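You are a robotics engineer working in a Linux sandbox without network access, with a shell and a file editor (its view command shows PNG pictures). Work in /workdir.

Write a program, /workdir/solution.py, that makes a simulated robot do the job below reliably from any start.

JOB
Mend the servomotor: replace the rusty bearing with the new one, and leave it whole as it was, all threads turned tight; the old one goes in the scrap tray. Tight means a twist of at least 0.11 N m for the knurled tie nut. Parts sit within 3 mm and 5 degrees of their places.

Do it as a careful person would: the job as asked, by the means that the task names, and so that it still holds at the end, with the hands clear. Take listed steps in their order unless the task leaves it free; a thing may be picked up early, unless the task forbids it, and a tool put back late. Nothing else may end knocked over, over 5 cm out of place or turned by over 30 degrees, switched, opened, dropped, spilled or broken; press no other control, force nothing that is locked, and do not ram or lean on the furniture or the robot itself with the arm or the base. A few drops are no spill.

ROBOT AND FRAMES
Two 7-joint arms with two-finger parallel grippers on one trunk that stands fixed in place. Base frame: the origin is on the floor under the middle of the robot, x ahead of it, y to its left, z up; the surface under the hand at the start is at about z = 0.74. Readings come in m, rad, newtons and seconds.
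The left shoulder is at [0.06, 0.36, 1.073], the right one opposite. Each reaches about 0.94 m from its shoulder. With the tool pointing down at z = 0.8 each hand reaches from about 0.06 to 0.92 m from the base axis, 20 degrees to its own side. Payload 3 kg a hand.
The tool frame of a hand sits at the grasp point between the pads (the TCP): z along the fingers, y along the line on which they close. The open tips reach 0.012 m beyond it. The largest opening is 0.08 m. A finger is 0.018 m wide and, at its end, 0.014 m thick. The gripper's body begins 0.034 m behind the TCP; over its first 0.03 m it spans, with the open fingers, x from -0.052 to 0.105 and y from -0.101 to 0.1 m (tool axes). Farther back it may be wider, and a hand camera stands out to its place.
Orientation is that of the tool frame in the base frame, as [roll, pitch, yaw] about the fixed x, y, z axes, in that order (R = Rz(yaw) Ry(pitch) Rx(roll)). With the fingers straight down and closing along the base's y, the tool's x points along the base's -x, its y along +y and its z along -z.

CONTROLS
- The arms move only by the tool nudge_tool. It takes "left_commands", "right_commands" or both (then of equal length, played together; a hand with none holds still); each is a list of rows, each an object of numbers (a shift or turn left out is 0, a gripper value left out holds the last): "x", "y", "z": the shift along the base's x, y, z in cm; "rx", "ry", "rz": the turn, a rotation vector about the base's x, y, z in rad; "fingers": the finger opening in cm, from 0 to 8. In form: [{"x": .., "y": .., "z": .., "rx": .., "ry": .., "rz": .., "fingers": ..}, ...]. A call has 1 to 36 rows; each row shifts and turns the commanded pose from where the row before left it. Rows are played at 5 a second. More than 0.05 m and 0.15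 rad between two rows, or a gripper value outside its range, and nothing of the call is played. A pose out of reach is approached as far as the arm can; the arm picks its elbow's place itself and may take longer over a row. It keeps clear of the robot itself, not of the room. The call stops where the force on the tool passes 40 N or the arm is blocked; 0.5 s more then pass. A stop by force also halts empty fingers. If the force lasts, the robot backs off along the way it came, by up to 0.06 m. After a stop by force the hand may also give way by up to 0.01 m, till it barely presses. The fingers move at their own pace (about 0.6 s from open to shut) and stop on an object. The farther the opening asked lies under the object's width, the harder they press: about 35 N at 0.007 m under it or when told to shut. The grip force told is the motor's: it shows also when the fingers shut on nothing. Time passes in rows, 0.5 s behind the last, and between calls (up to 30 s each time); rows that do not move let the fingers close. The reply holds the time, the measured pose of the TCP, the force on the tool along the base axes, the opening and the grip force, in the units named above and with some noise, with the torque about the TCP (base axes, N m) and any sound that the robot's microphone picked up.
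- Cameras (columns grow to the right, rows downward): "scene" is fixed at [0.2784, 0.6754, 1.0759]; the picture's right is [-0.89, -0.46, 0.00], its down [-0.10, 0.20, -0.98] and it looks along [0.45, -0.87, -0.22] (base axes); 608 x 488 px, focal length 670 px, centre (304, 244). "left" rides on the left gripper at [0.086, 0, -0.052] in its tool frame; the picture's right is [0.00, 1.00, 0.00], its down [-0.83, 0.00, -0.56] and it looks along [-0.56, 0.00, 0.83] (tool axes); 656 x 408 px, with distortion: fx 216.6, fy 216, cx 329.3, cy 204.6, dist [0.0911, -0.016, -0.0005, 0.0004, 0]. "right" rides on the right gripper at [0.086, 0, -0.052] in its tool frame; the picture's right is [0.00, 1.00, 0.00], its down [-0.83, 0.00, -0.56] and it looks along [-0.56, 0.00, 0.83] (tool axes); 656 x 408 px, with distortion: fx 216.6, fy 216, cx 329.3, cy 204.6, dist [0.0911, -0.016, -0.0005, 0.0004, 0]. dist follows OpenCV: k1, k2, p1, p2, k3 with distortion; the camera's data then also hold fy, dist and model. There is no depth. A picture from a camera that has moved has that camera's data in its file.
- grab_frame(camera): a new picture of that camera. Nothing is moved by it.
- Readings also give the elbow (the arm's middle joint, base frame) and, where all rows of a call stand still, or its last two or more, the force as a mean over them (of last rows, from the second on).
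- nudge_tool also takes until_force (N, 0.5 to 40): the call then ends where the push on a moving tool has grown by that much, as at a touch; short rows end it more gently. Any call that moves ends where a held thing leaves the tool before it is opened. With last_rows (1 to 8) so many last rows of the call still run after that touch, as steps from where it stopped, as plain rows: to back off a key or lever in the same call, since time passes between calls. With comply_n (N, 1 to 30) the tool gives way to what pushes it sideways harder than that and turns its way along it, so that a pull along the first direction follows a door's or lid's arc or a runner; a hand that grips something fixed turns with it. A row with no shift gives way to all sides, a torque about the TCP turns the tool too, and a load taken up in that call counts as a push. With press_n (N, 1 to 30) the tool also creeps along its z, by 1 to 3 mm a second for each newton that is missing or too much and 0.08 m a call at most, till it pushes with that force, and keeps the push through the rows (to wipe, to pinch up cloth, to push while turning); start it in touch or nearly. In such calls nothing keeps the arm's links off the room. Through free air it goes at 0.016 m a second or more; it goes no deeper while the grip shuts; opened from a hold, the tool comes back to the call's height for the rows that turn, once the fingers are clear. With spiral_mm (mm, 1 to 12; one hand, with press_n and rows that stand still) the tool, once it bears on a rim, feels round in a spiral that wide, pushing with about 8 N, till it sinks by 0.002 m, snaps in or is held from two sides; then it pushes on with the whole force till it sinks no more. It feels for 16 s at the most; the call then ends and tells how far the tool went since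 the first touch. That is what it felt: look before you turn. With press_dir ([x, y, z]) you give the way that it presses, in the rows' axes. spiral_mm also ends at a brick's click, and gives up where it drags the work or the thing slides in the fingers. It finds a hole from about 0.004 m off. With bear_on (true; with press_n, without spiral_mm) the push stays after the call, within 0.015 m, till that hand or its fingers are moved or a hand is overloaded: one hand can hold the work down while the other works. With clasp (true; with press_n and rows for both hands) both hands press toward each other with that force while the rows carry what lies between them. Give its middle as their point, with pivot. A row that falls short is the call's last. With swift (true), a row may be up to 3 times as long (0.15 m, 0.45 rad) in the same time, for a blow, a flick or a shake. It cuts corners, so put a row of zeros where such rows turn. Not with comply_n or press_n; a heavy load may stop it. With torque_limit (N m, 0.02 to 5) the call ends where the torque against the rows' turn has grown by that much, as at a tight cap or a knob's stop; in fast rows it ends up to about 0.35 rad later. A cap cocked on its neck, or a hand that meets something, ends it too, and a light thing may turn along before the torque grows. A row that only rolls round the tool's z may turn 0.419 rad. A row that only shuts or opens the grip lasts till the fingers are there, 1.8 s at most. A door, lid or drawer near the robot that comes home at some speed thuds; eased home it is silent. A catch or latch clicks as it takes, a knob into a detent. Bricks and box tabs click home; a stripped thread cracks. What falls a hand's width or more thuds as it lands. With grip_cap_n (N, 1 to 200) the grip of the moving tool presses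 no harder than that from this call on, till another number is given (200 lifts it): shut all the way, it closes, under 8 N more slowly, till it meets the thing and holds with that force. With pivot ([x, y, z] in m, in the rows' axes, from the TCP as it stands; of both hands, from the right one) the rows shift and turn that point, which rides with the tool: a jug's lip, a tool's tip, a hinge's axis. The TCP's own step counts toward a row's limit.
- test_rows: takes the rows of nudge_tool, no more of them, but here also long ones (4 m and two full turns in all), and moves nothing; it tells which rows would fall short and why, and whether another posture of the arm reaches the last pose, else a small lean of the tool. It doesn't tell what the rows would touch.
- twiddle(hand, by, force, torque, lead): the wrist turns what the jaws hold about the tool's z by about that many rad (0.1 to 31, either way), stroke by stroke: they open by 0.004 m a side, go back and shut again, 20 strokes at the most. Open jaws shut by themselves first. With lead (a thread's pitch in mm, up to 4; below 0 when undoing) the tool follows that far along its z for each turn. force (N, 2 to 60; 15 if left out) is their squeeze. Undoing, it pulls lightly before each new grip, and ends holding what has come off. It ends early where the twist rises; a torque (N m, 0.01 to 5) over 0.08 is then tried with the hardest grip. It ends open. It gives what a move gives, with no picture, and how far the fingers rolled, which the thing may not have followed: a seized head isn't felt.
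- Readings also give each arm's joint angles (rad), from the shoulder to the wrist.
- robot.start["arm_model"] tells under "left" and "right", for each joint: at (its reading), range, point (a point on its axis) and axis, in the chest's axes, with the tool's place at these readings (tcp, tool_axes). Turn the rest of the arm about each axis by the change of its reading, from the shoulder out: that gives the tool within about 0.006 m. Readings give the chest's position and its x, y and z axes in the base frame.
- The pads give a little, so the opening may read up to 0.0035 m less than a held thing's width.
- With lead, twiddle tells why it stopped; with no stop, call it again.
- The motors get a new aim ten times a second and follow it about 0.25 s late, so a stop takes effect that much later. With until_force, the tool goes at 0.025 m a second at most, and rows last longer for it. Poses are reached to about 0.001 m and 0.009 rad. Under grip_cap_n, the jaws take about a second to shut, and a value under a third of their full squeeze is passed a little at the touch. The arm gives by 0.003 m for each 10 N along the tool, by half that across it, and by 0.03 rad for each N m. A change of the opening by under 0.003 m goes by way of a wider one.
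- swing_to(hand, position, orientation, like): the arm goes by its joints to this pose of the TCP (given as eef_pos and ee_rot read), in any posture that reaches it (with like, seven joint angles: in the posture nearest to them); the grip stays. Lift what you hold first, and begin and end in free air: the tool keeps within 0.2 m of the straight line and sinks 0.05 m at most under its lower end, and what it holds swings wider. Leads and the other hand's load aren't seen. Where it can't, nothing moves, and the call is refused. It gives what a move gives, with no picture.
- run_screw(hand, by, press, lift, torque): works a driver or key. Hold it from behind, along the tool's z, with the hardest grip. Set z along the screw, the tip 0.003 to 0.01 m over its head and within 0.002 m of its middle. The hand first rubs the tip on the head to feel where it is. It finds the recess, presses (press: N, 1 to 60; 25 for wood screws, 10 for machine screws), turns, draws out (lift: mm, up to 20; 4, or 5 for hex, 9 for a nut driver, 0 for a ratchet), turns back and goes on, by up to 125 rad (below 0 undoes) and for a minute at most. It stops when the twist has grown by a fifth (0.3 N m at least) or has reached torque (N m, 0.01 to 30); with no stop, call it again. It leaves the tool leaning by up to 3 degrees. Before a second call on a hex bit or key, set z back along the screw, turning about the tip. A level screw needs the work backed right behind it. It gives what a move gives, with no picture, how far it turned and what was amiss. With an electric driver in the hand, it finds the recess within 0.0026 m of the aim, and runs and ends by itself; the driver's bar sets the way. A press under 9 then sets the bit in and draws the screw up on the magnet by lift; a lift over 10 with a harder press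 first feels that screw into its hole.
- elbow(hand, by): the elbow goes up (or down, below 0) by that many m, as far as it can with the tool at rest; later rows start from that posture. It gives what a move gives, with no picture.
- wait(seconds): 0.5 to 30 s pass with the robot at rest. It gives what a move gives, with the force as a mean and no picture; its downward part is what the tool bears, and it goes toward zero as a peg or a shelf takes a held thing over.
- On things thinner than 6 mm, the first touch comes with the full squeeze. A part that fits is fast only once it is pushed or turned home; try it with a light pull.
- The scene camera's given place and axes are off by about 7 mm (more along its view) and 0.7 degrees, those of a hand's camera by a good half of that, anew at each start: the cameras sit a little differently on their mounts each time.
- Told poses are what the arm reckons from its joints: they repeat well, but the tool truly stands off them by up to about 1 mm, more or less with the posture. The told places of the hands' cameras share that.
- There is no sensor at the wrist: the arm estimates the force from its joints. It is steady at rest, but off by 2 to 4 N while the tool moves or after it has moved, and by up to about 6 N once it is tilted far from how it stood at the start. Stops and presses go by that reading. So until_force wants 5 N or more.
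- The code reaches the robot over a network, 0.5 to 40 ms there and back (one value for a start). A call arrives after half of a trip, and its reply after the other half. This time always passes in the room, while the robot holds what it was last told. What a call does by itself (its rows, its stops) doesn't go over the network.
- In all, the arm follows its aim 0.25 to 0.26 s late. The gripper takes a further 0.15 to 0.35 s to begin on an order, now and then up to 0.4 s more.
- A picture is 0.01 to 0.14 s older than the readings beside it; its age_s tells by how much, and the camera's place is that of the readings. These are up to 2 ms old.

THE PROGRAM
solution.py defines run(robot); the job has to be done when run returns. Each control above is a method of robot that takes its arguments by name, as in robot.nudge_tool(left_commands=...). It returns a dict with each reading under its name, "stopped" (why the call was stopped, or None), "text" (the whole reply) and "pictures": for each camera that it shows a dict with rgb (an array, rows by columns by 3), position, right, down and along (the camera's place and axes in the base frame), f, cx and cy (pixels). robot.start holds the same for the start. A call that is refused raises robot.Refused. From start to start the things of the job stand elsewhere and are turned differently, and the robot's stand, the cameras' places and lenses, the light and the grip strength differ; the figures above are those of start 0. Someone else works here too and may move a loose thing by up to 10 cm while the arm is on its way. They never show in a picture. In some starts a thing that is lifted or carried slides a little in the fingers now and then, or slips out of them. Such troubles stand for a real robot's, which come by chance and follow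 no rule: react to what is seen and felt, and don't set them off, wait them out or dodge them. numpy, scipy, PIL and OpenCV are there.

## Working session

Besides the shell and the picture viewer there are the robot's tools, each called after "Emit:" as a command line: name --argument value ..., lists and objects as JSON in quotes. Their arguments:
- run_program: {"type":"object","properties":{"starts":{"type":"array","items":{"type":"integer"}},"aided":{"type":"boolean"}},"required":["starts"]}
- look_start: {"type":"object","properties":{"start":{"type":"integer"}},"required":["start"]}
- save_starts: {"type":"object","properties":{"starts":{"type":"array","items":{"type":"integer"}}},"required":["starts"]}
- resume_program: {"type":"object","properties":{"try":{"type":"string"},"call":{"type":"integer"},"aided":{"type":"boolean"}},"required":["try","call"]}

Start 0 reads:
time: 0.0
left_eef_pos: [0.5898, 0.2381, 1.0575]
left_ee_rot: [-3.142, 0.0, 3.141]
left_force: [0.0, 0.0, 0.0]
left_moment: [0.0, 0.0, 0.0]
left_grip_width: 0.08
left_grasp_force: 0.0
left_joint angles: [0.148, 0.002, 0.077, 2.101, 0.0, 1.038, 0.227]
left_elbow: [0.1411, 0.341, 1.3888]
right_eef_pos: [0.5141, -0.2402, 1.0977]
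right_ee_rot: [-3.142, 0.0, -3.142]
right_force: [0.0, 0.0, 0.0]
right_moment: [0.0, 0.0, 0.0]
right_grip_width: 0.08
right_grasp_force: 0.0
right_joint angles: [0.105, -0.257, 0.143, 2.281, 0.04, 1.115, 0.225]
right_elbow: [0.0568, -0.348, 1.3991]
chest position: [0.0001, -0.0001, 1.073]
chest axes: [[1.0, 0.0, 0.0], [0.0, 1.0, 0.0], [0.0, 0.0, 1.0]]
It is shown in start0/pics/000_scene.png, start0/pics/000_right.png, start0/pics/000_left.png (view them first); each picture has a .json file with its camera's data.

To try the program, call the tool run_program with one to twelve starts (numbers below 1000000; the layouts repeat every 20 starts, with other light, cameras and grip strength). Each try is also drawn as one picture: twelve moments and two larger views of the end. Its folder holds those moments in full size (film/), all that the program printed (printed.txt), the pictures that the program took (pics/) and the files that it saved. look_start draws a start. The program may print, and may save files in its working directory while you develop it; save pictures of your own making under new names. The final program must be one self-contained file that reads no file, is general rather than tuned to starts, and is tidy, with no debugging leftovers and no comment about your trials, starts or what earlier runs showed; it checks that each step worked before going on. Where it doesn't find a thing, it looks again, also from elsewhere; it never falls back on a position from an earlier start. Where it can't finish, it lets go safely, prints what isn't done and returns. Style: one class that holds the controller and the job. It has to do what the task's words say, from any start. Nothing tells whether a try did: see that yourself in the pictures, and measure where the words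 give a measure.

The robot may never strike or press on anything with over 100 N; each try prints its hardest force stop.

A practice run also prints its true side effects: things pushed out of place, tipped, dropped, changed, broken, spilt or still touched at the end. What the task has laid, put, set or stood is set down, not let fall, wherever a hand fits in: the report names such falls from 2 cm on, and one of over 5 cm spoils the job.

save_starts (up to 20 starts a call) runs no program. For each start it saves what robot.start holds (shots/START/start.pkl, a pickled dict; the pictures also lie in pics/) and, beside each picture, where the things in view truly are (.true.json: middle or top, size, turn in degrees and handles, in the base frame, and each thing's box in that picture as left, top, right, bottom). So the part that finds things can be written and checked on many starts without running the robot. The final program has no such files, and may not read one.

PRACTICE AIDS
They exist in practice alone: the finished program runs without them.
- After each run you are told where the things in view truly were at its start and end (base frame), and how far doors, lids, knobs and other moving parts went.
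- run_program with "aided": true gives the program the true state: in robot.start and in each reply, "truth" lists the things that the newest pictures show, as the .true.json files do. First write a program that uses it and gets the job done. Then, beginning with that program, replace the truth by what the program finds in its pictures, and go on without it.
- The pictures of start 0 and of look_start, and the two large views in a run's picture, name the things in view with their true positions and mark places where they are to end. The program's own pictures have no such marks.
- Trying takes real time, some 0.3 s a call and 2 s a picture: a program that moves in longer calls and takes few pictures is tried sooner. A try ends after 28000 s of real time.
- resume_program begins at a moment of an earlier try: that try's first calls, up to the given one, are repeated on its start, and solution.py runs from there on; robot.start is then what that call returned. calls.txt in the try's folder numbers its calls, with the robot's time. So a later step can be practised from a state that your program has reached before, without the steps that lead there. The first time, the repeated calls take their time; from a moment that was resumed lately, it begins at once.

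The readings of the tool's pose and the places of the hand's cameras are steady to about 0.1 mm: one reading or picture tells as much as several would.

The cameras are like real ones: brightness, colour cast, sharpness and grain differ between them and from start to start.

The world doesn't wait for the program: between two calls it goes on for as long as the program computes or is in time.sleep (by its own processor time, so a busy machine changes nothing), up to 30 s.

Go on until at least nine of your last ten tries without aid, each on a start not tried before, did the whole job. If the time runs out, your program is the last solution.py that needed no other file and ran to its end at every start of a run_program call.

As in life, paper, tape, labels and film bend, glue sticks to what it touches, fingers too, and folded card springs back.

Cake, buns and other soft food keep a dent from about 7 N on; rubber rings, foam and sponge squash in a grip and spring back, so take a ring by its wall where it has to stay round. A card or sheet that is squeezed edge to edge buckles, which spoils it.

```bash
cd /workdir; ls -laR . | head -50; cat start0/pics/*.json; nproc; free -g; python3 -c "import numpy, scipy, cv2, PIL; print(numpy.__version__, scipy.__version__, cv2.__version__, PIL.__version__)"; pip list 2>/dev/null
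```

```text
.:
total 16
drwxr-xr-x  4 agent agent 4096 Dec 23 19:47 .
drwxr-xr-x 22 root  root  4096 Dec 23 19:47 ..
drwxr-xr-x  2 agent agent 4096 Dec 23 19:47 pics
drwxr-xr-x  3 agent agent 4096 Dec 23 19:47 start0

./pics:
total 8
drwxr-xr-x 2 agent agent 4096 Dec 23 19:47 .
drwxr-xr-x 4 agent agent 4096 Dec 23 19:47 ..

./start0:
total 12
drwxr-xr-x 3 agent agent 4096 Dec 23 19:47 .
drwxr-xr-x 4 agent agent 4096 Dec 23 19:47 ..
drwxr-xr-x 2 agent agent 4096 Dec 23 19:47 pics

./start0/pics:
total 1204
drwxr-xr-x 2 agent agent   4096 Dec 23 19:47 .
drwxr-xr-x 3 agent agent   4096 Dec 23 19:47 ..
-rw-r--r-- 1 agent agent    275 Jan  1  1970 000_left.json
-rw-r--r-- 1 agent agent 405670 Jan  1  1970 000_left.png
-rw-r--r-- 1 agent agent    271 Jan  1  1970 000_right.json
-rw-r--r-- 1 agent agent 338635 Jan  1  1970 000_right.png
-rw-r--r-- 1 agent agent    199 Jan  1  1970 000_scene.json
-rw-r--r-- 1 agent agent 459804 Jan  1  1970 000_scene.png
{"position": [0.5034, 0.2382, 1.1102], "right": [0.0005, 1.0, -0.0006], "down": [0.8276, -0.0001, 0.5612], "along": [0.5612, -0.0008, -0.8276], "f": 216.6, "cx": 329.3, "cy": 204.6, "fy": 216.0, "dist": [0.0911, -0.016, -0.0005, 0.0004, 0], "model": "radial", "age_s": 0.027}{"position": [0.4285, -0.2405, 1.1499], "right": [-0.0002, 1.0, 0.0001], "down": [0.8271, 0.0, 0.5622], "along": [0.5622, 0.0002, -0.8271], "f": 216.6, "cx": 329.3, "cy": 204.6, "fy": 216.0, "dist": [0.0911, -0.016, -0.0005, 0.0004, 0], "model": "radial", "age_s": 0.039}{"position": [0.2784, 0.6754, 1.0759], "right": [-0.8869, -0.4619, 0.0], "down": [-0.1018, 0.1956, -0.9754], "along": [0.4505, -0.8651, -0.2205], "f": 670.4, "cx": 304.0, "cy": 244.0, "age_s": 0.035}2
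               total        used        free      shared  buff/cache   available
Mem:               3           0           3           0           0           3
Swap:              0           0           0
2.3.5 1.16.1 4.12.0 12.3.0
```

View /workdir/start0/pics/000_scene.png

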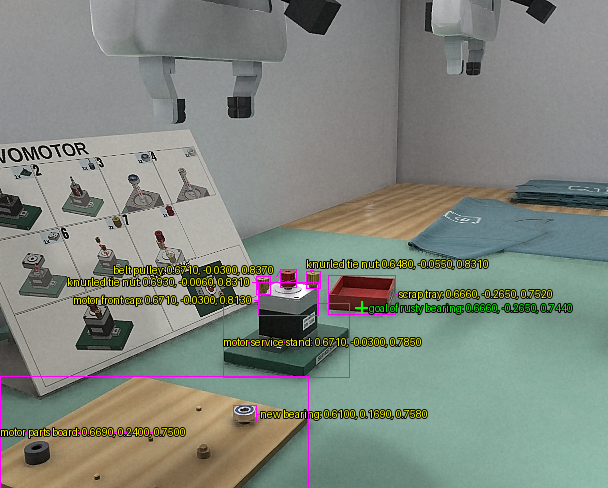

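View /workdir/start0/pics/000_right.png

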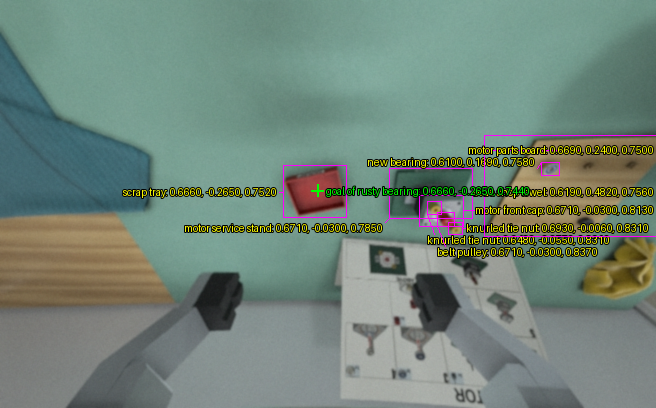

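View /workdir/start0/pics/000_left.png

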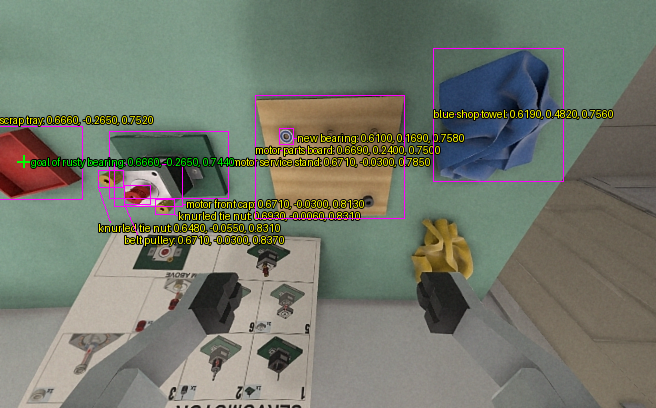

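Emit:
save_starts --starts '[0,1,2,3,4,5,6,7,8,9,10,11,12,13,14,15,16,17,18,19]'

```text
shots/0: start.pkl, pics/000_scene.true.json, pics/000_right.true.json, pics/000_left.true.json
shots/1: start.pkl, pics/000_scene.true.json, pics/000_right.true.json, pics/000_left.true.json
shots/2: start.pkl, pics/000_scene.true.json, pics/000_right.true.json, pics/000_left.true.json
shots/3: start.pkl, pics/000_scene.true.json, pics/000_right.true.json, pics/000_left.true.json
shots/4: start.pkl, pics/000_scene.true.json, pics/000_right.true.json, pics/000_left.true.json
shots/5: start.pkl, pics/000_scene.true.json, pics/000_right.true.json, pics/000_left.true.json
shots/6: start.pkl, pics/000_scene.true.json, pics/000_right.true.json, pics/000_left.true.json
shots/7: start.pkl, pics/000_scene.true.json, pics/000_right.true.json, pics/000_left.true.json
shots/8: start.pkl, pics/000_scene.true.json, pics/000_right.true.json, pics/000_left.true.json
shots/9: start.pkl, pics/000_scene.true.json, pics/000_right.true.json, pics/000_left.true.json
shots/10: start.pkl, pics/000_scene.true.json, pics/000_right.true.json, pics/000_left.true.json
shots/11: start.pkl, pics/000_scene.true.json, pics/000_right.true.json, pics/000_left.true.json
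shots/12: start.pkl, pics/000_scene.true.json, pics/000_right.true.json, pics/000_left.true.json
shots/13: start.pkl, pics/000_scene.true.json, pics/000_right.true.json, pics/000_left.true.json
shots/14: start.pkl, pics/000_scene.true.json, pics/000_right.true.json, pics/000_left.true.json
shots/15: start.pkl, pics/000_scene.true.json, pics/000_right.true.json, pics/000_left.true.json
shots/16: start.pkl, pics/000_scene.true.json, pics/000_right.true.json, pics/000_left.true.json
shots/17: start.pkl, pics/000_scene.true.json, pics/000_right.true.json, pics/000_left.true.json
shots/18: start.pkl, pics/000_scene.true.json, pics/000_right.true.json, pics/000_left.true.json
shots/19: start.pkl, pics/000_scene.true.json, pics/000_right.true.json, pics/000_left.true.json
```

```bash
cd /workdir; ls -R shots/0; cat shots/0/pics/000_left.true.json; echo; cat shots/0/pics/000_scene.true.json; python3 -c "
import pickle
s=pickle.load(open('shots/0/start.pkl','rb'))
for k,v in s.items():
    if k=='pictures':
        for c,p in v.items(): print(c,{a:(b if a!='rgb' else b.shape) for a,b in p.items()})
    else: print(k,repr(v))
"
```

```text
shots/0:
pics
start.pkl

shots/0/pics:
000_left.json
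000_left.png
000_left.true.json
000_right.json
000_right.png
000_right.true.json
000_scene.json
000_scene.png
000_scene.true.json
{"time_s": 0.0, "things": [{"name": "motor service stand", "centre": [0.671, -0.03, 0.785], "size": [0.14, 0.11, 0.09], "yaw": -88.0, "tilt": 0, "foot_top_z": [0.74, 0.83], "box": [109, 131, 228, 198]}, {"name": "new bearing", "centre": [0.61, 0.169, 0.758], "size": [0.022, 0.022, 0.007], "yaw": -89.0, "tilt": 0, "foot_top_z": [0.755, 0.762], "box": [279, 128, 293, 144]}, {"name": "motor front cap", "centre": [0.671, -0.03, 0.813], "size": [0.058, 0.058, 0.022], "yaw": -88.0, "tilt": 0, "foot_top_z": [0.802, 0.823], "box": [114, 164, 182, 206]}, {"name": "knurled tie nut", "centre": [0.693, -0.006, 0.831], "size": [0.017, 0.017, 0.019], "yaw": -88.0, "tilt": 0, "foot_top_z": [0.822, 0.841], "box": [155, 199, 174, 214]}, {"name": "knurled tie nut", "centre": [0.648, -0.055, 0.831], "size": [0.017, 0.017, 0.019], "yaw": -88.0, "tilt": 0, "foot_top_z": [0.822, 0.841], "box": [98, 170, 123, 187]}, {"name": "belt pulley", "centre": [0.671, -0.03, 0.837], "size": [0.02, 0.02, 0.018], "yaw": -88.0, "tilt": 0, "foot_top_z": [0.828, 0.846], "box": [124, 185, 150, 204]}, {"name": "scrap tray", "top": [0.666, -0.265, 0.744], "size": [0.1, 0.08], "yaw": -76.0}, {"name": "motor parts board", "centre": [0.669, 0.24, 0.75], "size": [0.22, 0.22, 0.021], "yaw": -89.0, "tilt": 0, "foot_top_z": [0.74, 0.761], "box": [255, 95, 404, 218]}, {"name": "scrap tray", "centre": [0.666, -0.265, 0.752], "size": [0.11, 0.09, 0.024], "yaw": -76.0, "tilt": 0, "foot_top_z": [0.74, 0.764], "box": [-17, 126, 82, 199]}, {"name": "blue shop towel", "centre": [0.619, 0.482, 0.756], "corners": [[0.525, 0.519, 0.746], [0.545, 0.396, 0.741], [0.679, 0.427, 0.765], [0.66, 0.567, 0.755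]], "top_z": 0.793, "own_corners": [[0.639, 0.469, 0.741], [0.676, 0.534, 0.756], [0.671, 0.525, 0.763], [0.545, 0.396, 0.741]], "lies_open": 0.27, "box": [433, 48, 563, 181]}]}
{"time_s": 0.0, "things": [{"name": "motor service stand", "centre": [0.671, -0.03, 0.785], "size": [0.14, 0.11, 0.09], "yaw": -88.0, "tilt": 0, "foot_top_z": [0.74, 0.83], "box": [223, 303, 349, 377]}, {"name": "new bearing", "centre": [0.61, 0.169, 0.758], "size": [0.022, 0.022, 0.007], "yaw": -89.0, "tilt": 0, "foot_top_z": [0.755, 0.762], "box": [233, 405, 256, 421]}, {"name": "motor front cap", "centre": [0.671, -0.03, 0.813], "size": [0.058, 0.058, 0.022], "yaw": -88.0, "tilt": 0, "foot_top_z": [0.802, 0.823], "box": [258, 282, 318, 315]}, {"name": "knurled tie nut", "centre": [0.693, -0.006, 0.831], "size": [0.017, 0.017, 0.019], "yaw": -88.0, "tilt": 0, "foot_top_z": [0.822, 0.841], "box": [256, 276, 270, 294]}, {"name": "knurled tie nut", "centre": [0.648, -0.055, 0.831], "size": [0.017, 0.017, 0.019], "yaw": -88.0, "tilt": 0, "foot_top_z": [0.822, 0.841], "box": [306, 271, 320, 288]}, {"name": "belt pulley", "centre": [0.671, -0.03, 0.837], "size": [0.02, 0.02, 0.018], "yaw": -88.0, "tilt": 0, "foot_top_z": [0.828, 0.846], "box": [280, 269, 296, 287]}, {"name": "scrap tray", "top": [0.666, -0.265, 0.744], "size": [0.1, 0.08], "yaw": -76.0}, {"name": "motor parts board", "centre": [0.669, 0.24, 0.75], "size": [0.22, 0.22, 0.021], "yaw": -89.0, "tilt": 0, "foot_top_z": [0.74, 0.761], "box": [0, 376, 308, 488]}, {"name": "scrap tray", "centre": [0.666, -0.265, 0.752], "size": [0.11, 0.09, 0.024], "yaw": -76.0, "tilt": 0, "foot_top_z": [0.74, 0.764], "box": [328, 275, 395, 314]}, {"name": "blue shop towel", "centre": [0.619, 0.482, 0.756], "corners": [[0.525, 0.519, 0.746], [0.545, 0.396, 0.741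], [0.679, 0.427, 0.765], [0.66, 0.567, 0.755]], "top_z": 0.793, "own_corners": [[0.639, 0.469, 0.741], [0.676, 0.534, 0.756], [0.671, 0.525, 0.763], [0.545, 0.396, 0.741]], "lies_open": 0.27}]}stopped None
text 'time: 0.0\nleft_eef_pos: [0.5898, 0.2381, 1.0575]\nleft_ee_rot: [-3.142, 0.0, 3.141]\nleft_force: [0.0, 0.0, 0.0]\nleft_moment: [0.0, 0.0, 0.0]\nleft_grip_width: 0.08\nleft_grasp_force: 0.0\nleft_joint angles: [0.148, 0.002, 0.077, 2.101, 0.0, 1.038, 0.227]\nleft_elbow: [0.1411, 0.341, 1.3888]\nright_eef_pos: [0.5141, -0.2402, 1.0977]\nright_ee_rot: [-3.142, 0.0, -3.142]\nright_force: [0.0, 0.0, 0.0]\nright_moment: [0.0, 0.0, 0.0]\nright_grip_width: 0.08\nright_grasp_force: 0.0\nright_joint angles: [0.105, -0.257, 0.143, 2.281, 0.04, 1.115, 0.225]\nright_elbow: [0.0568, -0.348, 1.3991]\nchest position: [0.0001, -0.0001, 1.073]\nchest axes: [[1.0, 0.0, 0.0], [0.0, 1.0, 0.0], [0.0, 0.0, 1.0]]'
time 0.0
left_eef_pos [0.5898, 0.2381, 1.0575]
left_ee_rot [-3.142, 0.0, 3.141]
left_force [0.0, 0.0, 0.0]
left_moment [0.0, 0.0, 0.0]
left_grip_width 0.08
left_grasp_force 0.0
left_joint angles [0.148, 0.002, 0.077, 2.101, 0.0, 1.038, 0.227]
left_elbow [0.1411, 0.341, 1.3888]
right_eef_pos [0.5141, -0.2402, 1.0977]
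right_ee_rot [-3.142, 0.0, -3.142]
right_force [0.0, 0.0, 0.0]
right_moment [0.0, 0.0, 0.0]
right_grip_width 0.08
right_grasp_force 0.0
right_joint angles [0.105, -0.257, 0.143, 2.281, 0.04, 1.115, 0.225]
right_elbow [0.0568, -0.348, 1.3991]
chest position [0.0001, -0.0001, 1.073]
chest axes [[1.0, 0.0, 0.0], [0.0, 1.0, 0.0], [0.0, 0.0, 1.0]]
scene {'position': array([0.2784, 0.6754, 1.0759]), 'right': array([-0.8869, -0.4619,  0.    ]), 'down': array([-0.1018,  0.1956, -0.9754]), 'along': array([ 0.4505, -0.8651, -0.2205]), 'f': 670.4, 'cx': 304.0, 'cy': 244.0, 'age_s': 0.035, 'rgb': (488, 608, 3)}
right {'position': array([ 0.4285, -0.2405,  1.1499]), 'right': array([-2.e-04,  1.e+00,  1.e-04]), 'down': array([0.8271, 0.    , 0.5622]), 'along': array([ 5.622e-01,  2.000e-04, -8.271e-01]), 'f': 216.6, 'cx': 329.3, 'cy': 204.6, 'fy': 216.0, 'dist': array([ 0.0911, -0.016 , -0.0005,  0.0004,  0.    ]), 'model': 'radial', 'age_s': 0.039, 'rgb': (408, 656, 3)}
left {'position': array([0.5034, 0.2382, 1.1102]), 'right': array([ 5.e-04,  1.e+00, -6.e-04]), 'down': array([ 8.276e-01, -1.000e-04,  5.612e-01]), 'along': array([ 5.612e-01, -8.000e-04, -8.276e-01]), 'f': 216.6, 'cx': 329.3, 'cy': 204.6, 'fy': 216.0, 'dist': array([ 0.0911, -0.016 , -0.0005,  0.0004,  0.    ]), 'model': 'radial', 'age_s': 0.027, 'rgb': (408, 656, 3)}
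arm_model {'left': {'at': [0.14923, 0.00227, 0.07697, 2.1019, 0.0, 1.03777, 0.22637], 'range': [[-2.86234, 2.86234], [-1.72788, 1.72788], [-2.86234, 2.86234], [0.10472, 3.03687], [-2.86234, 2.86234], [-0.57596, 3.12414], [-3.64774, 2.07694]], 'point': [[0.06, 0.36, 0.0], [0.06, 0.36, 0.0], [0.0607, 0.3599, 0.316], [0.1411, 0.3414, 0.3158], [0.5042, 0.2578, 0.1916], [0.5042, 0.2578, 0.1916], [0.5899, 0.2381, 0.0846]], 'axis': [[0.0, 0.0, -1.0], [0.1486, 0.9889, 0.0], [-0.0023, 0.0003, -1.0], [0.2243, 0.9745, -0.0002], [-0.8391, 0.1932, 0.5085], [0.2242, 0.9745, -0.0002], [0.0005, 0.0001, 1.0]], 'slides': [False, False, False, False, False, False, False], 'tcp': [0.5899, 0.2381, -0.0154], 'tool_axes': [[-1.0, -0.0002, 0.0005], [-0.0002, 1.0, -0.0001], [-0.0005, -0.0001, -1.0]]}, 'right': {'at': [0.10437, -0.25709, 0.14347, 2.28062, 0.04049, 1.11527, 0.22462], 'range': [[-2.86234, 2.86234], [-1.72788, 1.72788], [-2.86234, 2.86234], [0.10472, 3.03687], [-2.86234, 2.86234], [-0.57596, 3.12414], [-3.64774, 2.07694]], 'point': [[0.06, -0.36, 0.0], [0.06, -0.36, 0.0], [-0.0199, -0.3684, 0.3056], [0.0574, -0.3484, 0.3264], [0.4282, -0.2599, 0.2317], [0.4282, -0.2599, 0.2317], [0.514, -0.2402, 0.1247]], 'axis': [[0.0, 0.0, 1.0], [-0.1042, 0.9946, 0.0], [-0.2528, -0.0265, 0.9672], [-0.2407, 0.9699, -0.0364], [0.8756, 0.2008, -0.4394], [-0.2236, 0.9747, 0.0], [0.0006, 0.0002, -1.0]], 'slides': [False, False, False, False, False, False, False], 'tcp': [0.5141, -0.2402, 0.0247], 'tool_axes': [[-1.0, -0.0008, -0.0006], [-0.0008, 1.0, 0.0002], [0.0006, 0.0002, -1.0]]}}
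```

```bash
cd /workdir; python3 -c "
import json,pickle
for i in range(20):
    s=pickle.load(open(f'shots/{i}/start.pkl','rb'))
    th={}
    for c in ['scene','left','right']:
        for t in json.load(open(f'shots/{i}/pics/000_{c}.true.json'))['things']:
            if 'centre' in t: th[(t['name'],tuple(t['centre']))]=t
    print('---',i,s['left_eef_pos'],s['right_eef_pos'],s['pictures']['scene']['position'],s['pictures']['scene']['f'],s['pictures']['left']['f'],s['pictures']['right']['f'], s['pictures']['left']['rgb'].shape)
    for k,t in sorted(th.items()): print('   ',t['name'],t['centre'],t.get('size'),t.get('yaw'))
"
python3 -c "
from PIL import Image
for c in ['scene','left','right']:
  for part in range(2):
    ims=[Image.open(f'/workdir/shots/{i}/pics/000_{c}.png') for i in range(part*10,part*10+10)]
    w,h=656,488 if c=='scene' else 408
    M=Image.new('RGB',(w*3,h*4))
    for i,im in enumerate(ims): M.paste(im,((i%3)*w,(i//3)*h))
    M.save(f'/tmp/m_{c}_{part}.png')
"
```

```text
--- 0 [0.5898, 0.2381, 1.0575] [0.5141, -0.2402, 1.0977] [0.2784 0.6754 1.0759] 670.4 216.6 216.6 (408, 656, 3)
    belt pulley [0.671, -0.03, 0.837] [0.02, 0.02, 0.018] -88.0
    blue shop towel [0.619, 0.482, 0.756] None None
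    knurled tie nut [0.648, -0.055, 0.831] [0.017, 0.017, 0.019] -88.0
    knurled tie nut [0.693, -0.006, 0.831] [0.017, 0.017, 0.019] -88.0
    motor front cap [0.671, -0.03, 0.813] [0.058, 0.058, 0.022] -88.0
    motor parts board [0.669, 0.24, 0.75] [0.22, 0.22, 0.021] -89.0
    motor service stand [0.671, -0.03, 0.785] [0.14, 0.11, 0.09] -88.0
    new bearing [0.61, 0.169, 0.758] [0.022, 0.022, 0.007] -89.0
    scrap tray [0.666, -0.265, 0.752] [0.11, 0.09, 0.024] -76.0
--- 1 [0.5099, 0.128, 1.0425] [0.4505, -0.3092, 1.0332] [-0.0089 -0.9408  1.5692] 670.4 216.6 216.6 (408, 656, 3)
    belt pulley [0.57, -0.133, 0.837] [0.02, 0.02, 0.018] -135.0
    blue shop towel [0.568, 0.432, 0.756] None None
    knurled tie nut [0.537, -0.133, 0.831] [0.017, 0.017, 0.019] -135.0
    knurled tie nut [0.603, -0.134, 0.831] [0.017, 0.017, 0.019] -135.0
    motor front cap [0.57, -0.133, 0.813] [0.058, 0.058, 0.022] -135.0
    motor parts board [0.598, 0.183, 0.75] [0.22, 0.22, 0.021] -97.0
    motor service stand [0.57, -0.133, 0.785] [0.14, 0.11, 0.09] -135.0
    new bearing [0.53, 0.121, 0.758] [0.022, 0.022, 0.007] -97.0
    scrap tray [0.63, -0.347, 0.752] [0.11, 0.09, 0.024] -88.0
--- 2 [0.5504, 0.1901, 1.0722] [0.569, -0.2603, 1.0711] [ 0.2569 -0.0585  1.6692] 656.9 216.6 216.6 (408, 656, 3)
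    belt pulley [0.636, -0.041, 0.837] [0.02, 0.02, 0.018] -136.0
    knurled tie nut [0.602, -0.04, 0.831] [0.017, 0.017, 0.019] -136.0
    knurled tie nut [0.669, -0.041, 0.831] [0.017, 0.017, 0.019] -136.0
    motor front cap [0.636, -0.041, 0.813] [0.058, 0.058, 0.022] -136.0
    motor parts board [0.587, 0.271, 0.75] [0.22, 0.22, 0.021] -91.0
    motor service stand [0.636, -0.041, 0.785] [0.14, 0.11, 0.09] -136.0
    new bearing [0.527, 0.201, 0.758] [0.022, 0.022, 0.007] -91.0
    scrap tray [0.628, -0.241, 0.752] [0.11, 0.09, 0.024] -127.0
--- 3 [0.5037, 0.1103, 0.9963] [0.4688, -0.281, 1.0983] [0.2725 0.6056 1.3359] 580.1 216.6 216.6 (408, 656, 3)
    belt pulley [0.528, -0.06, 0.837] [0.02, 0.02, 0.018] -71.0
    knurled tie nut [0.514, -0.09, 0.831] [0.017, 0.017, 0.019] -71.0
    knurled tie nut [0.543, -0.03, 0.831] [0.017, 0.017, 0.019] -71.0
    motor front cap [0.528, -0.06, 0.813] [0.058, 0.058, 0.022] -71.0
    motor parts board [0.62, 0.268, 0.75] [0.22, 0.22, 0.021] -100.0
    motor service stand [0.528, -0.06, 0.785] [0.14, 0.11, 0.09] -71.0
    new bearing [0.548, 0.21, 0.758] [0.022, 0.022, 0.007] -100.0
    scrap tray [0.596, -0.253, 0.752] [0.11, 0.09, 0.024] -127.0
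    servomotor leaflet [0.884, 0.036, 0.873] [0.42, 0.193, 0.265] -87.0
--- 4 [0.5473, 0.1676, 1.0419] [0.5441, -0.3186, 1.0156] [0.4531 0.0384 1.7153] 581.6 216.6 216.6 (408, 656, 3)
    belt pulley [0.608, -0.118, 0.837] [0.02, 0.02, 0.018] -133.0
    blue shop towel [0.669, 0.432, 0.756] None None
    knurled tie nut [0.575, -0.119, 0.831] [0.017, 0.017, 0.019] -133.0
    knurled tie nut [0.642, -0.117, 0.831] [0.017, 0.017, 0.019] -133.0
    motor front cap [0.608, -0.118, 0.813] [0.058, 0.058, 0.022] -133.0
    motor parts board [0.701, 0.147, 0.75] [0.22, 0.22, 0.021] -86.0
    motor service stand [0.608, -0.118, 0.785] [0.14, 0.11, 0.09] -133.0
    new bearing [0.646, 0.073, 0.758] [0.022, 0.022, 0.007] -86.0
    scrap tray [0.685, -0.308, 0.752] [0.11, 0.09, 0.024] -75.0
--- 5 [0.5626, 0.2216, 1.0461] [0.4814, -0.3112, 1.0149] [ 0.4116 -0.6952  1.3244] 664.7 216.6 216.6 (408, 656, 3)
    belt pulley [0.658, -0.057, 0.837] [0.02, 0.02, 0.018] -79.0
    blue shop towel [0.618, 0.532, 0.756] None None
    knurled tie nut [0.639, -0.084, 0.831] [0.017, 0.017, 0.019] -79.0
    knurled tie nut [0.676, -0.029, 0.831] [0.017, 0.017, 0.019] -79.0
    motor front cap [0.658, -0.057, 0.813] [0.058, 0.058, 0.022] -79.0
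    motor parts board [0.636, 0.246, 0.75] [0.22, 0.22, 0.021] -89.0
    motor service stand [0.658, -0.057, 0.785] [0.14, 0.11, 0.09] -79.0
    new bearing [0.577, 0.175, 0.758] [0.022, 0.022, 0.007] -89.0
    scrap tray [0.658, -0.231, 0.752] [0.11, 0.09, 0.024] -72.0
--- 6 [0.4777, 0.2631, 1.0158] [0.5824, -0.1538, 0.9971] [0.3363 0.846  1.725 ] 670.4 216.6 216.6 (408, 656, 3)
    belt pulley [0.607, 0.103, 0.837] [0.02, 0.02, 0.018] -49.0
    knurled tie nut [0.605, 0.07, 0.831] [0.017, 0.017, 0.019] -49.0
    knurled tie nut [0.61, 0.136, 0.831] [0.017, 0.017, 0.019] -49.0
    motor front cap [0.607, 0.103, 0.813] [0.058, 0.058, 0.022] -49.0
    motor parts board [0.646, 0.391, 0.75] [0.22, 0.22, 0.021] -71.0
    motor service stand [0.607, 0.103, 0.785] [0.14, 0.11, 0.09] -49.0
    new bearing [0.611, 0.306, 0.758] [0.022, 0.022, 0.007] -71.0
    scrap tray [0.651, -0.15, 0.752] [0.11, 0.09, 0.024] -87.0
--- 7 [0.5994, 0.2785, 1.0187] [0.5656, -0.2852, 1.0795] [ 0.3942 -0.0207  1.7162] 592.7 216.6 216.6 (408, 656, 3)
    belt pulley [0.574, -0.028, 0.837] [0.02, 0.02, 0.018] -21.0
    blue shop towel [0.619, 0.532, 0.756] None None
    knurled tie nut [0.561, 0.003, 0.831] [0.017, 0.017, 0.019] -21.0
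    knurled tie nut [0.588, -0.058, 0.831] [0.017, 0.017, 0.019] -21.0
    motor front cap [0.574, -0.028, 0.813] [0.058, 0.058, 0.022] -21.0
    motor parts board [0.639, 0.261, 0.75] [0.22, 0.22, 0.021] -71.0
    motor service stand [0.574, -0.028, 0.785] [0.14, 0.11, 0.09] -21.0
    new bearing [0.606, 0.175, 0.758] [0.022, 0.022, 0.007] -71.0
    scrap tray [0.643, -0.244, 0.752] [0.11, 0.09, 0.024] -59.0
    servomotor leaflet [0.933, 0.041, 0.873] [0.42, 0.193, 0.265] -88.0
--- 8 [0.6257, 0.2304, 1.0055] [0.467, -0.3043, 1.0805] [ 0.1912 -0.968   1.5332] 670.4 216.6 216.6 (408, 656, 3)
    belt pulley [0.672, -0.086, 0.837] [0.02, 0.02, 0.018] -105.0
    blue shop towel [0.618, 0.482, 0.756] None None
    knurled tie nut [0.643, -0.103, 0.831] [0.017, 0.017, 0.019] -105.0
    knurled tie nut [0.701, -0.069, 0.831] [0.017, 0.017, 0.019] -105.0
    motor front cap [0.672, -0.086, 0.813] [0.058, 0.058, 0.022] -105.0
    motor parts board [0.65, 0.213, 0.75] [0.22, 0.22, 0.021] -78.0
    motor service stand [0.672, -0.086, 0.785] [0.14, 0.11, 0.09] -105.0
    new bearing [0.606, 0.132, 0.758] [0.022, 0.022, 0.007] -78.0
    scrap tray [0.667, -0.307, 0.752] [0.11, 0.09, 0.024] -96.0
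    servomotor leaflet [0.926, -0.007, 0.873] [0.42, 0.193, 0.265] -94.0
    yellow duster [0.888, 0.493, 0.754] None None
--- 9 [0.4704, 0.2138, 1.088] [0.6077, -0.2294, 1.0305] [ 0.2176 -0.0238  1.6871] 645.1 216.6 216.6 (408, 656, 3)
    belt pulley [0.56, -0.025, 0.837] [0.02, 0.02, 0.018] -86.0
    knurled tie nut [0.538, -0.05, 0.831] [0.017, 0.017, 0.019] -86.0
    knurled tie nut [0.582, 0.0, 0.831] [0.017, 0.017, 0.019] -86.0
    motor front cap [0.56, -0.025, 0.813] [0.058, 0.058, 0.022] -86.0
    motor parts board [0.606, 0.292, 0.75] [0.22, 0.22, 0.021] -111.0
    motor service stand [0.56, -0.025, 0.785] [0.14, 0.11, 0.09] -86.0
    new bearing [0.525, 0.247, 0.758] [0.022, 0.022, 0.007] -111.0
    scrap tray [0.595, -0.229, 0.752] [0.11, 0.09, 0.024] -117.0
    servomotor leaflet [0.892, -0.003, 0.873] [0.42, 0.193, 0.265] -92.0
--- 10 [0.5425, 0.116, 1.0474] [0.6377, -0.2867, 1.0709] [0.4168 0.4839 1.5452] 580.7 216.6 216.6 (408, 656, 3)
    belt pulley [0.504, -0.055, 0.837] [0.02, 0.02, 0.018] -68.0
    knurled tie nut [0.491, -0.086, 0.831] [0.017, 0.017, 0.019] -68.0
    knurled tie nut [0.517, -0.025, 0.831] [0.017, 0.017, 0.019] -68.0
    motor front cap [0.504, -0.055, 0.813] [0.058, 0.058, 0.022] -68.0
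    motor parts board [0.609, 0.294, 0.75] [0.22, 0.22, 0.021] -85.0
    motor service stand [0.504, -0.055, 0.785] [0.14, 0.11, 0.09] -68.0
    new bearing [0.556, 0.219, 0.758] [0.022, 0.022, 0.007] -85.0
    scrap tray [0.636, -0.26, 0.752] [0.11, 0.09, 0.024] -72.0
    servomotor leaflet [0.882, 0.013, 0.873] [0.42, 0.193, 0.265] -92.0
--- 11 [0.6378, 0.1319, 1.0675] [0.5039, -0.3402, 1.032] [0.1638 0.603  1.1839] 644.8 216.6 216.6 (408, 656, 3)
    belt pulley [0.617, -0.104, 0.837] [0.02, 0.02, 0.018] -88.0
    knurled tie nut [0.595, -0.128, 0.831] [0.017, 0.017, 0.019] -88.0
    knurled tie nut [0.64, -0.079, 0.831] [0.017, 0.017, 0.019] -88.0
    motor front cap [0.617, -0.104, 0.813] [0.058, 0.058, 0.022] -88.0
    motor parts board [0.615, 0.25, 0.75] [0.22, 0.22, 0.021] -104.0
    motor service stand [0.617, -0.104, 0.785] [0.14, 0.11, 0.09] -88.0
    new bearing [0.539, 0.196, 0.758] [0.022, 0.022, 0.007] -104.0
    scrap tray [0.636, -0.314, 0.752] [0.11, 0.09, 0.024] -113.0
    servomotor leaflet [0.882, -0.029, 0.873] [0.42, 0.193, 0.265] -89.0
--- 12 [0.6258, 0.2936, 1.0871] [0.5097, -0.1964, 1.0324] [0.3986 0.0476 1.7399] 596.5 216.6 216.6 (408, 656, 3)
    belt pulley [0.616, -0.015, 0.837] [0.02, 0.02, 0.018] -104.0
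    blue shop towel [0.619, 0.532, 0.756] None None
    knurled tie nut [0.587, -0.032, 0.831] [0.017, 0.017, 0.019] -104.0
    knurled tie nut [0.644, 0.002, 0.831] [0.017, 0.017, 0.019] -104.0
    motor front cap [0.616, -0.015, 0.813] [0.058, 0.058, 0.022] -104.0
    motor parts board [0.649, 0.293, 0.75] [0.22, 0.22, 0.021] -70.0
    motor service stand [0.616, -0.015, 0.785] [0.14, 0.11, 0.09] -104.0
    new bearing [0.616, 0.207, 0.758] [0.022, 0.022, 0.007] -70.0
    scrap tray [0.676, -0.264, 0.752] [0.11, 0.09, 0.024] -67.0
--- 13 [0.5263, 0.1769, 1.0558] [0.5332, -0.2661, 1.0464] [0.1381 0.8048 1.5593] 670.4 216.6 216.6 (408, 656, 3)
    belt pulley [0.572, -0.114, 0.837] [0.02, 0.02, 0.018] -58.0
    blue shop towel [0.669, 0.432, 0.756] None None
    knurled tie nut [0.564, -0.146, 0.831] [0.017, 0.017, 0.019] -58.0
    knurled tie nut [0.579, -0.081, 0.831] [0.017, 0.017, 0.019] -58.0
    motor front cap [0.572, -0.114, 0.813] [0.058, 0.058, 0.022] -58.0
    motor parts board [0.703, 0.19, 0.75] [0.22, 0.22, 0.021] -85.0
    motor service stand [0.572, -0.114, 0.785] [0.14, 0.11, 0.09] -58.0
    new bearing [0.649, 0.115, 0.758] [0.022, 0.022, 0.007] -85.0
    scrap tray [0.787, -0.112, 0.752] [0.11, 0.09, 0.024] 175.0
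--- 14 [0.51, 0.2615, 1.0968] [0.5281, -0.1127, 1.0382] [ 0.196  -0.7105  1.7748] 670.4 216.6 216.6 (408, 656, 3)
    belt pulley [0.578, 0.083, 0.837] [0.02, 0.02, 0.018] -113.0
    knurled tie nut [0.547, 0.07, 0.831] [0.017, 0.017, 0.019] -113.0
    knurled tie nut [0.609, 0.095, 0.831] [0.017, 0.017, 0.019] -113.0
    motor front cap [0.578, 0.083, 0.813] [0.058, 0.058, 0.022] -113.0
    motor parts board [0.666, 0.319, 0.75] [0.22, 0.22, 0.021] -79.0
    motor service stand [0.578, 0.083, 0.785] [0.14, 0.11, 0.09] -113.0
    new bearing [0.62, 0.239, 0.758] [0.022, 0.022, 0.007] -79.0
    scrap tray [0.665, -0.211, 0.752] [0.11, 0.09, 0.024] -69.0
--- 15 [0.5052, 0.1576, 1.0653] [0.4954, -0.2394, 1.0641] [0.2538 0.5863 1.3242] 625.8 216.6 216.6 (408, 656, 3)
    belt pulley [0.655, -0.021, 0.837] [0.02, 0.02, 0.018] -77.0
    knurled tie nut [0.637, -0.049, 0.831] [0.017, 0.017, 0.019] -77.0
    knurled tie nut [0.673, 0.007, 0.831] [0.017, 0.017, 0.019] -77.0
    motor front cap [0.655, -0.021, 0.813] [0.058, 0.058, 0.022] -77.0
    motor parts board [0.653, 0.317, 0.75] [0.22, 0.22, 0.021] -87.0
    motor service stand [0.655, -0.021, 0.785] [0.14, 0.11, 0.09] -77.0
    new bearing [0.597, 0.243, 0.758] [0.022, 0.022, 0.007] -87.0
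    scrap tray [0.653, -0.202, 0.752] [0.11, 0.09, 0.024] -87.0
--- 16 [0.5173, 0.1513, 0.9978] [0.5489, -0.294, 1.0754] [ 0.2771 -0.0434  1.6776] 612.2 216.6 216.6 (408, 656, 3)
    belt pulley [0.617, -0.052, 0.837] [0.02, 0.02, 0.018] -94.0
    blue shop towel [0.569, 0.432, 0.756] None None
    knurled tie nut [0.592, -0.074, 0.831] [0.017, 0.017, 0.019] -94.0
    knurled tie nut [0.642, -0.03, 0.831] [0.017, 0.017, 0.019] -94.0
    motor front cap [0.617, -0.052, 0.813] [0.058, 0.058, 0.022] -94.0
    motor parts board [0.591, 0.18, 0.75] [0.22, 0.22, 0.021] -97.0
    motor service stand [0.617, -0.052, 0.785] [0.14, 0.11, 0.09] -94.0
    new bearing [0.522, 0.118, 0.758] [0.022, 0.022, 0.007] -97.0
    scrap tray [0.671, -0.227, 0.752] [0.11, 0.09, 0.024] -172.0
    servomotor leaflet [0.859, -0.068, 0.873] [0.42, 0.193, 0.265] -91.0
--- 17 [0.5261, 0.3816, 1.0939] [0.6169, -0.2223, 1.0592] [-0.1213  0.838   1.5407] 670.4 216.6 216.6 (408, 656, 3)
    belt pulley [0.537, 0.103, 0.837] [0.02, 0.02, 0.018] -74.0
    blue shop towel [0.568, 0.582, 0.756] None None
    knurled tie nut [0.52, 0.074, 0.831] [0.017, 0.017, 0.019] -74.0
    knurled tie nut [0.553, 0.132, 0.831] [0.017, 0.017, 0.019] -74.0
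    motor front cap [0.537, 0.103, 0.813] [0.058, 0.058, 0.022] -74.0
    motor parts board [0.62, 0.346, 0.75] [0.22, 0.22, 0.021] -84.0
    motor service stand [0.537, 0.103, 0.785] [0.14, 0.11, 0.09] -74.0
    new bearing [0.568, 0.27, 0.758] [0.022, 0.022, 0.007] -84.0
    scrap tray [0.624, -0.182, 0.752] [0.11, 0.09, 0.024] -108.0
--- 18 [0.5749, 0.1401, 1.0459] [0.4627, -0.3172, 1.0516] [ 0.4206 -0.3096  1.7004] 608.6 216.6 216.6 (408, 656, 3)
    belt pulley [0.54, -0.081, 0.837] [0.02, 0.02, 0.018] -151.0
    blue shop towel [0.568, 0.482, 0.756] None None
    knurled tie nut [0.508, -0.072, 0.831] [0.017, 0.017, 0.019] -151.0
    knurled tie nut [0.572, -0.09, 0.831] [0.017, 0.017, 0.019] -151.0
    motor front cap [0.54, -0.081, 0.813] [0.058, 0.058, 0.022] -151.0
    motor parts board [0.591, 0.242, 0.75] [0.22, 0.22, 0.021] -112.0
    motor service stand [0.54, -0.081, 0.785] [0.14, 0.11, 0.09] -151.0
    new bearing [0.51, 0.199, 0.758] [0.022, 0.022, 0.007] -112.0
    scrap tray [0.624, -0.309, 0.752] [0.11, 0.09, 0.024] -95.0
    servomotor leaflet [0.875, -0.053, 0.873] [0.42, 0.193, 0.265] -85.0
--- 19 [0.5279, 0.3467, 0.9966] [0.6521, -0.1804, 0.9981] [0.2313 0.1344 1.7008] 606.7 216.6 216.6 (408, 656, 3)
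    belt pulley [0.487, 0.087, 0.837] [0.02, 0.02, 0.018] -63.0
    blue shop towel [0.568, 0.582, 0.756] None None
    knurled tie nut [0.476, 0.056, 0.831] [0.017, 0.017, 0.019] -63.0
    knurled tie nut [0.497, 0.119, 0.831] [0.017, 0.017, 0.019] -63.0
    motor front cap [0.487, 0.087, 0.813] [0.058, 0.058, 0.022] -63.0
    motor parts board [0.605, 0.336, 0.75] [0.22, 0.22, 0.021] -86.0
    motor service stand [0.487, 0.087, 0.785] [0.14, 0.11, 0.09] -63.0
    new bearing [0.55, 0.262, 0.758] [0.022, 0.022, 0.007] -86.0
    scrap tray [0.603, -0.209, 0.752] [0.11, 0.09, 0.024] -67.0
    servomotor leaflet [0.875, 0.075, 0.873] [0.42, 0.193, 0.265] -101.0
```

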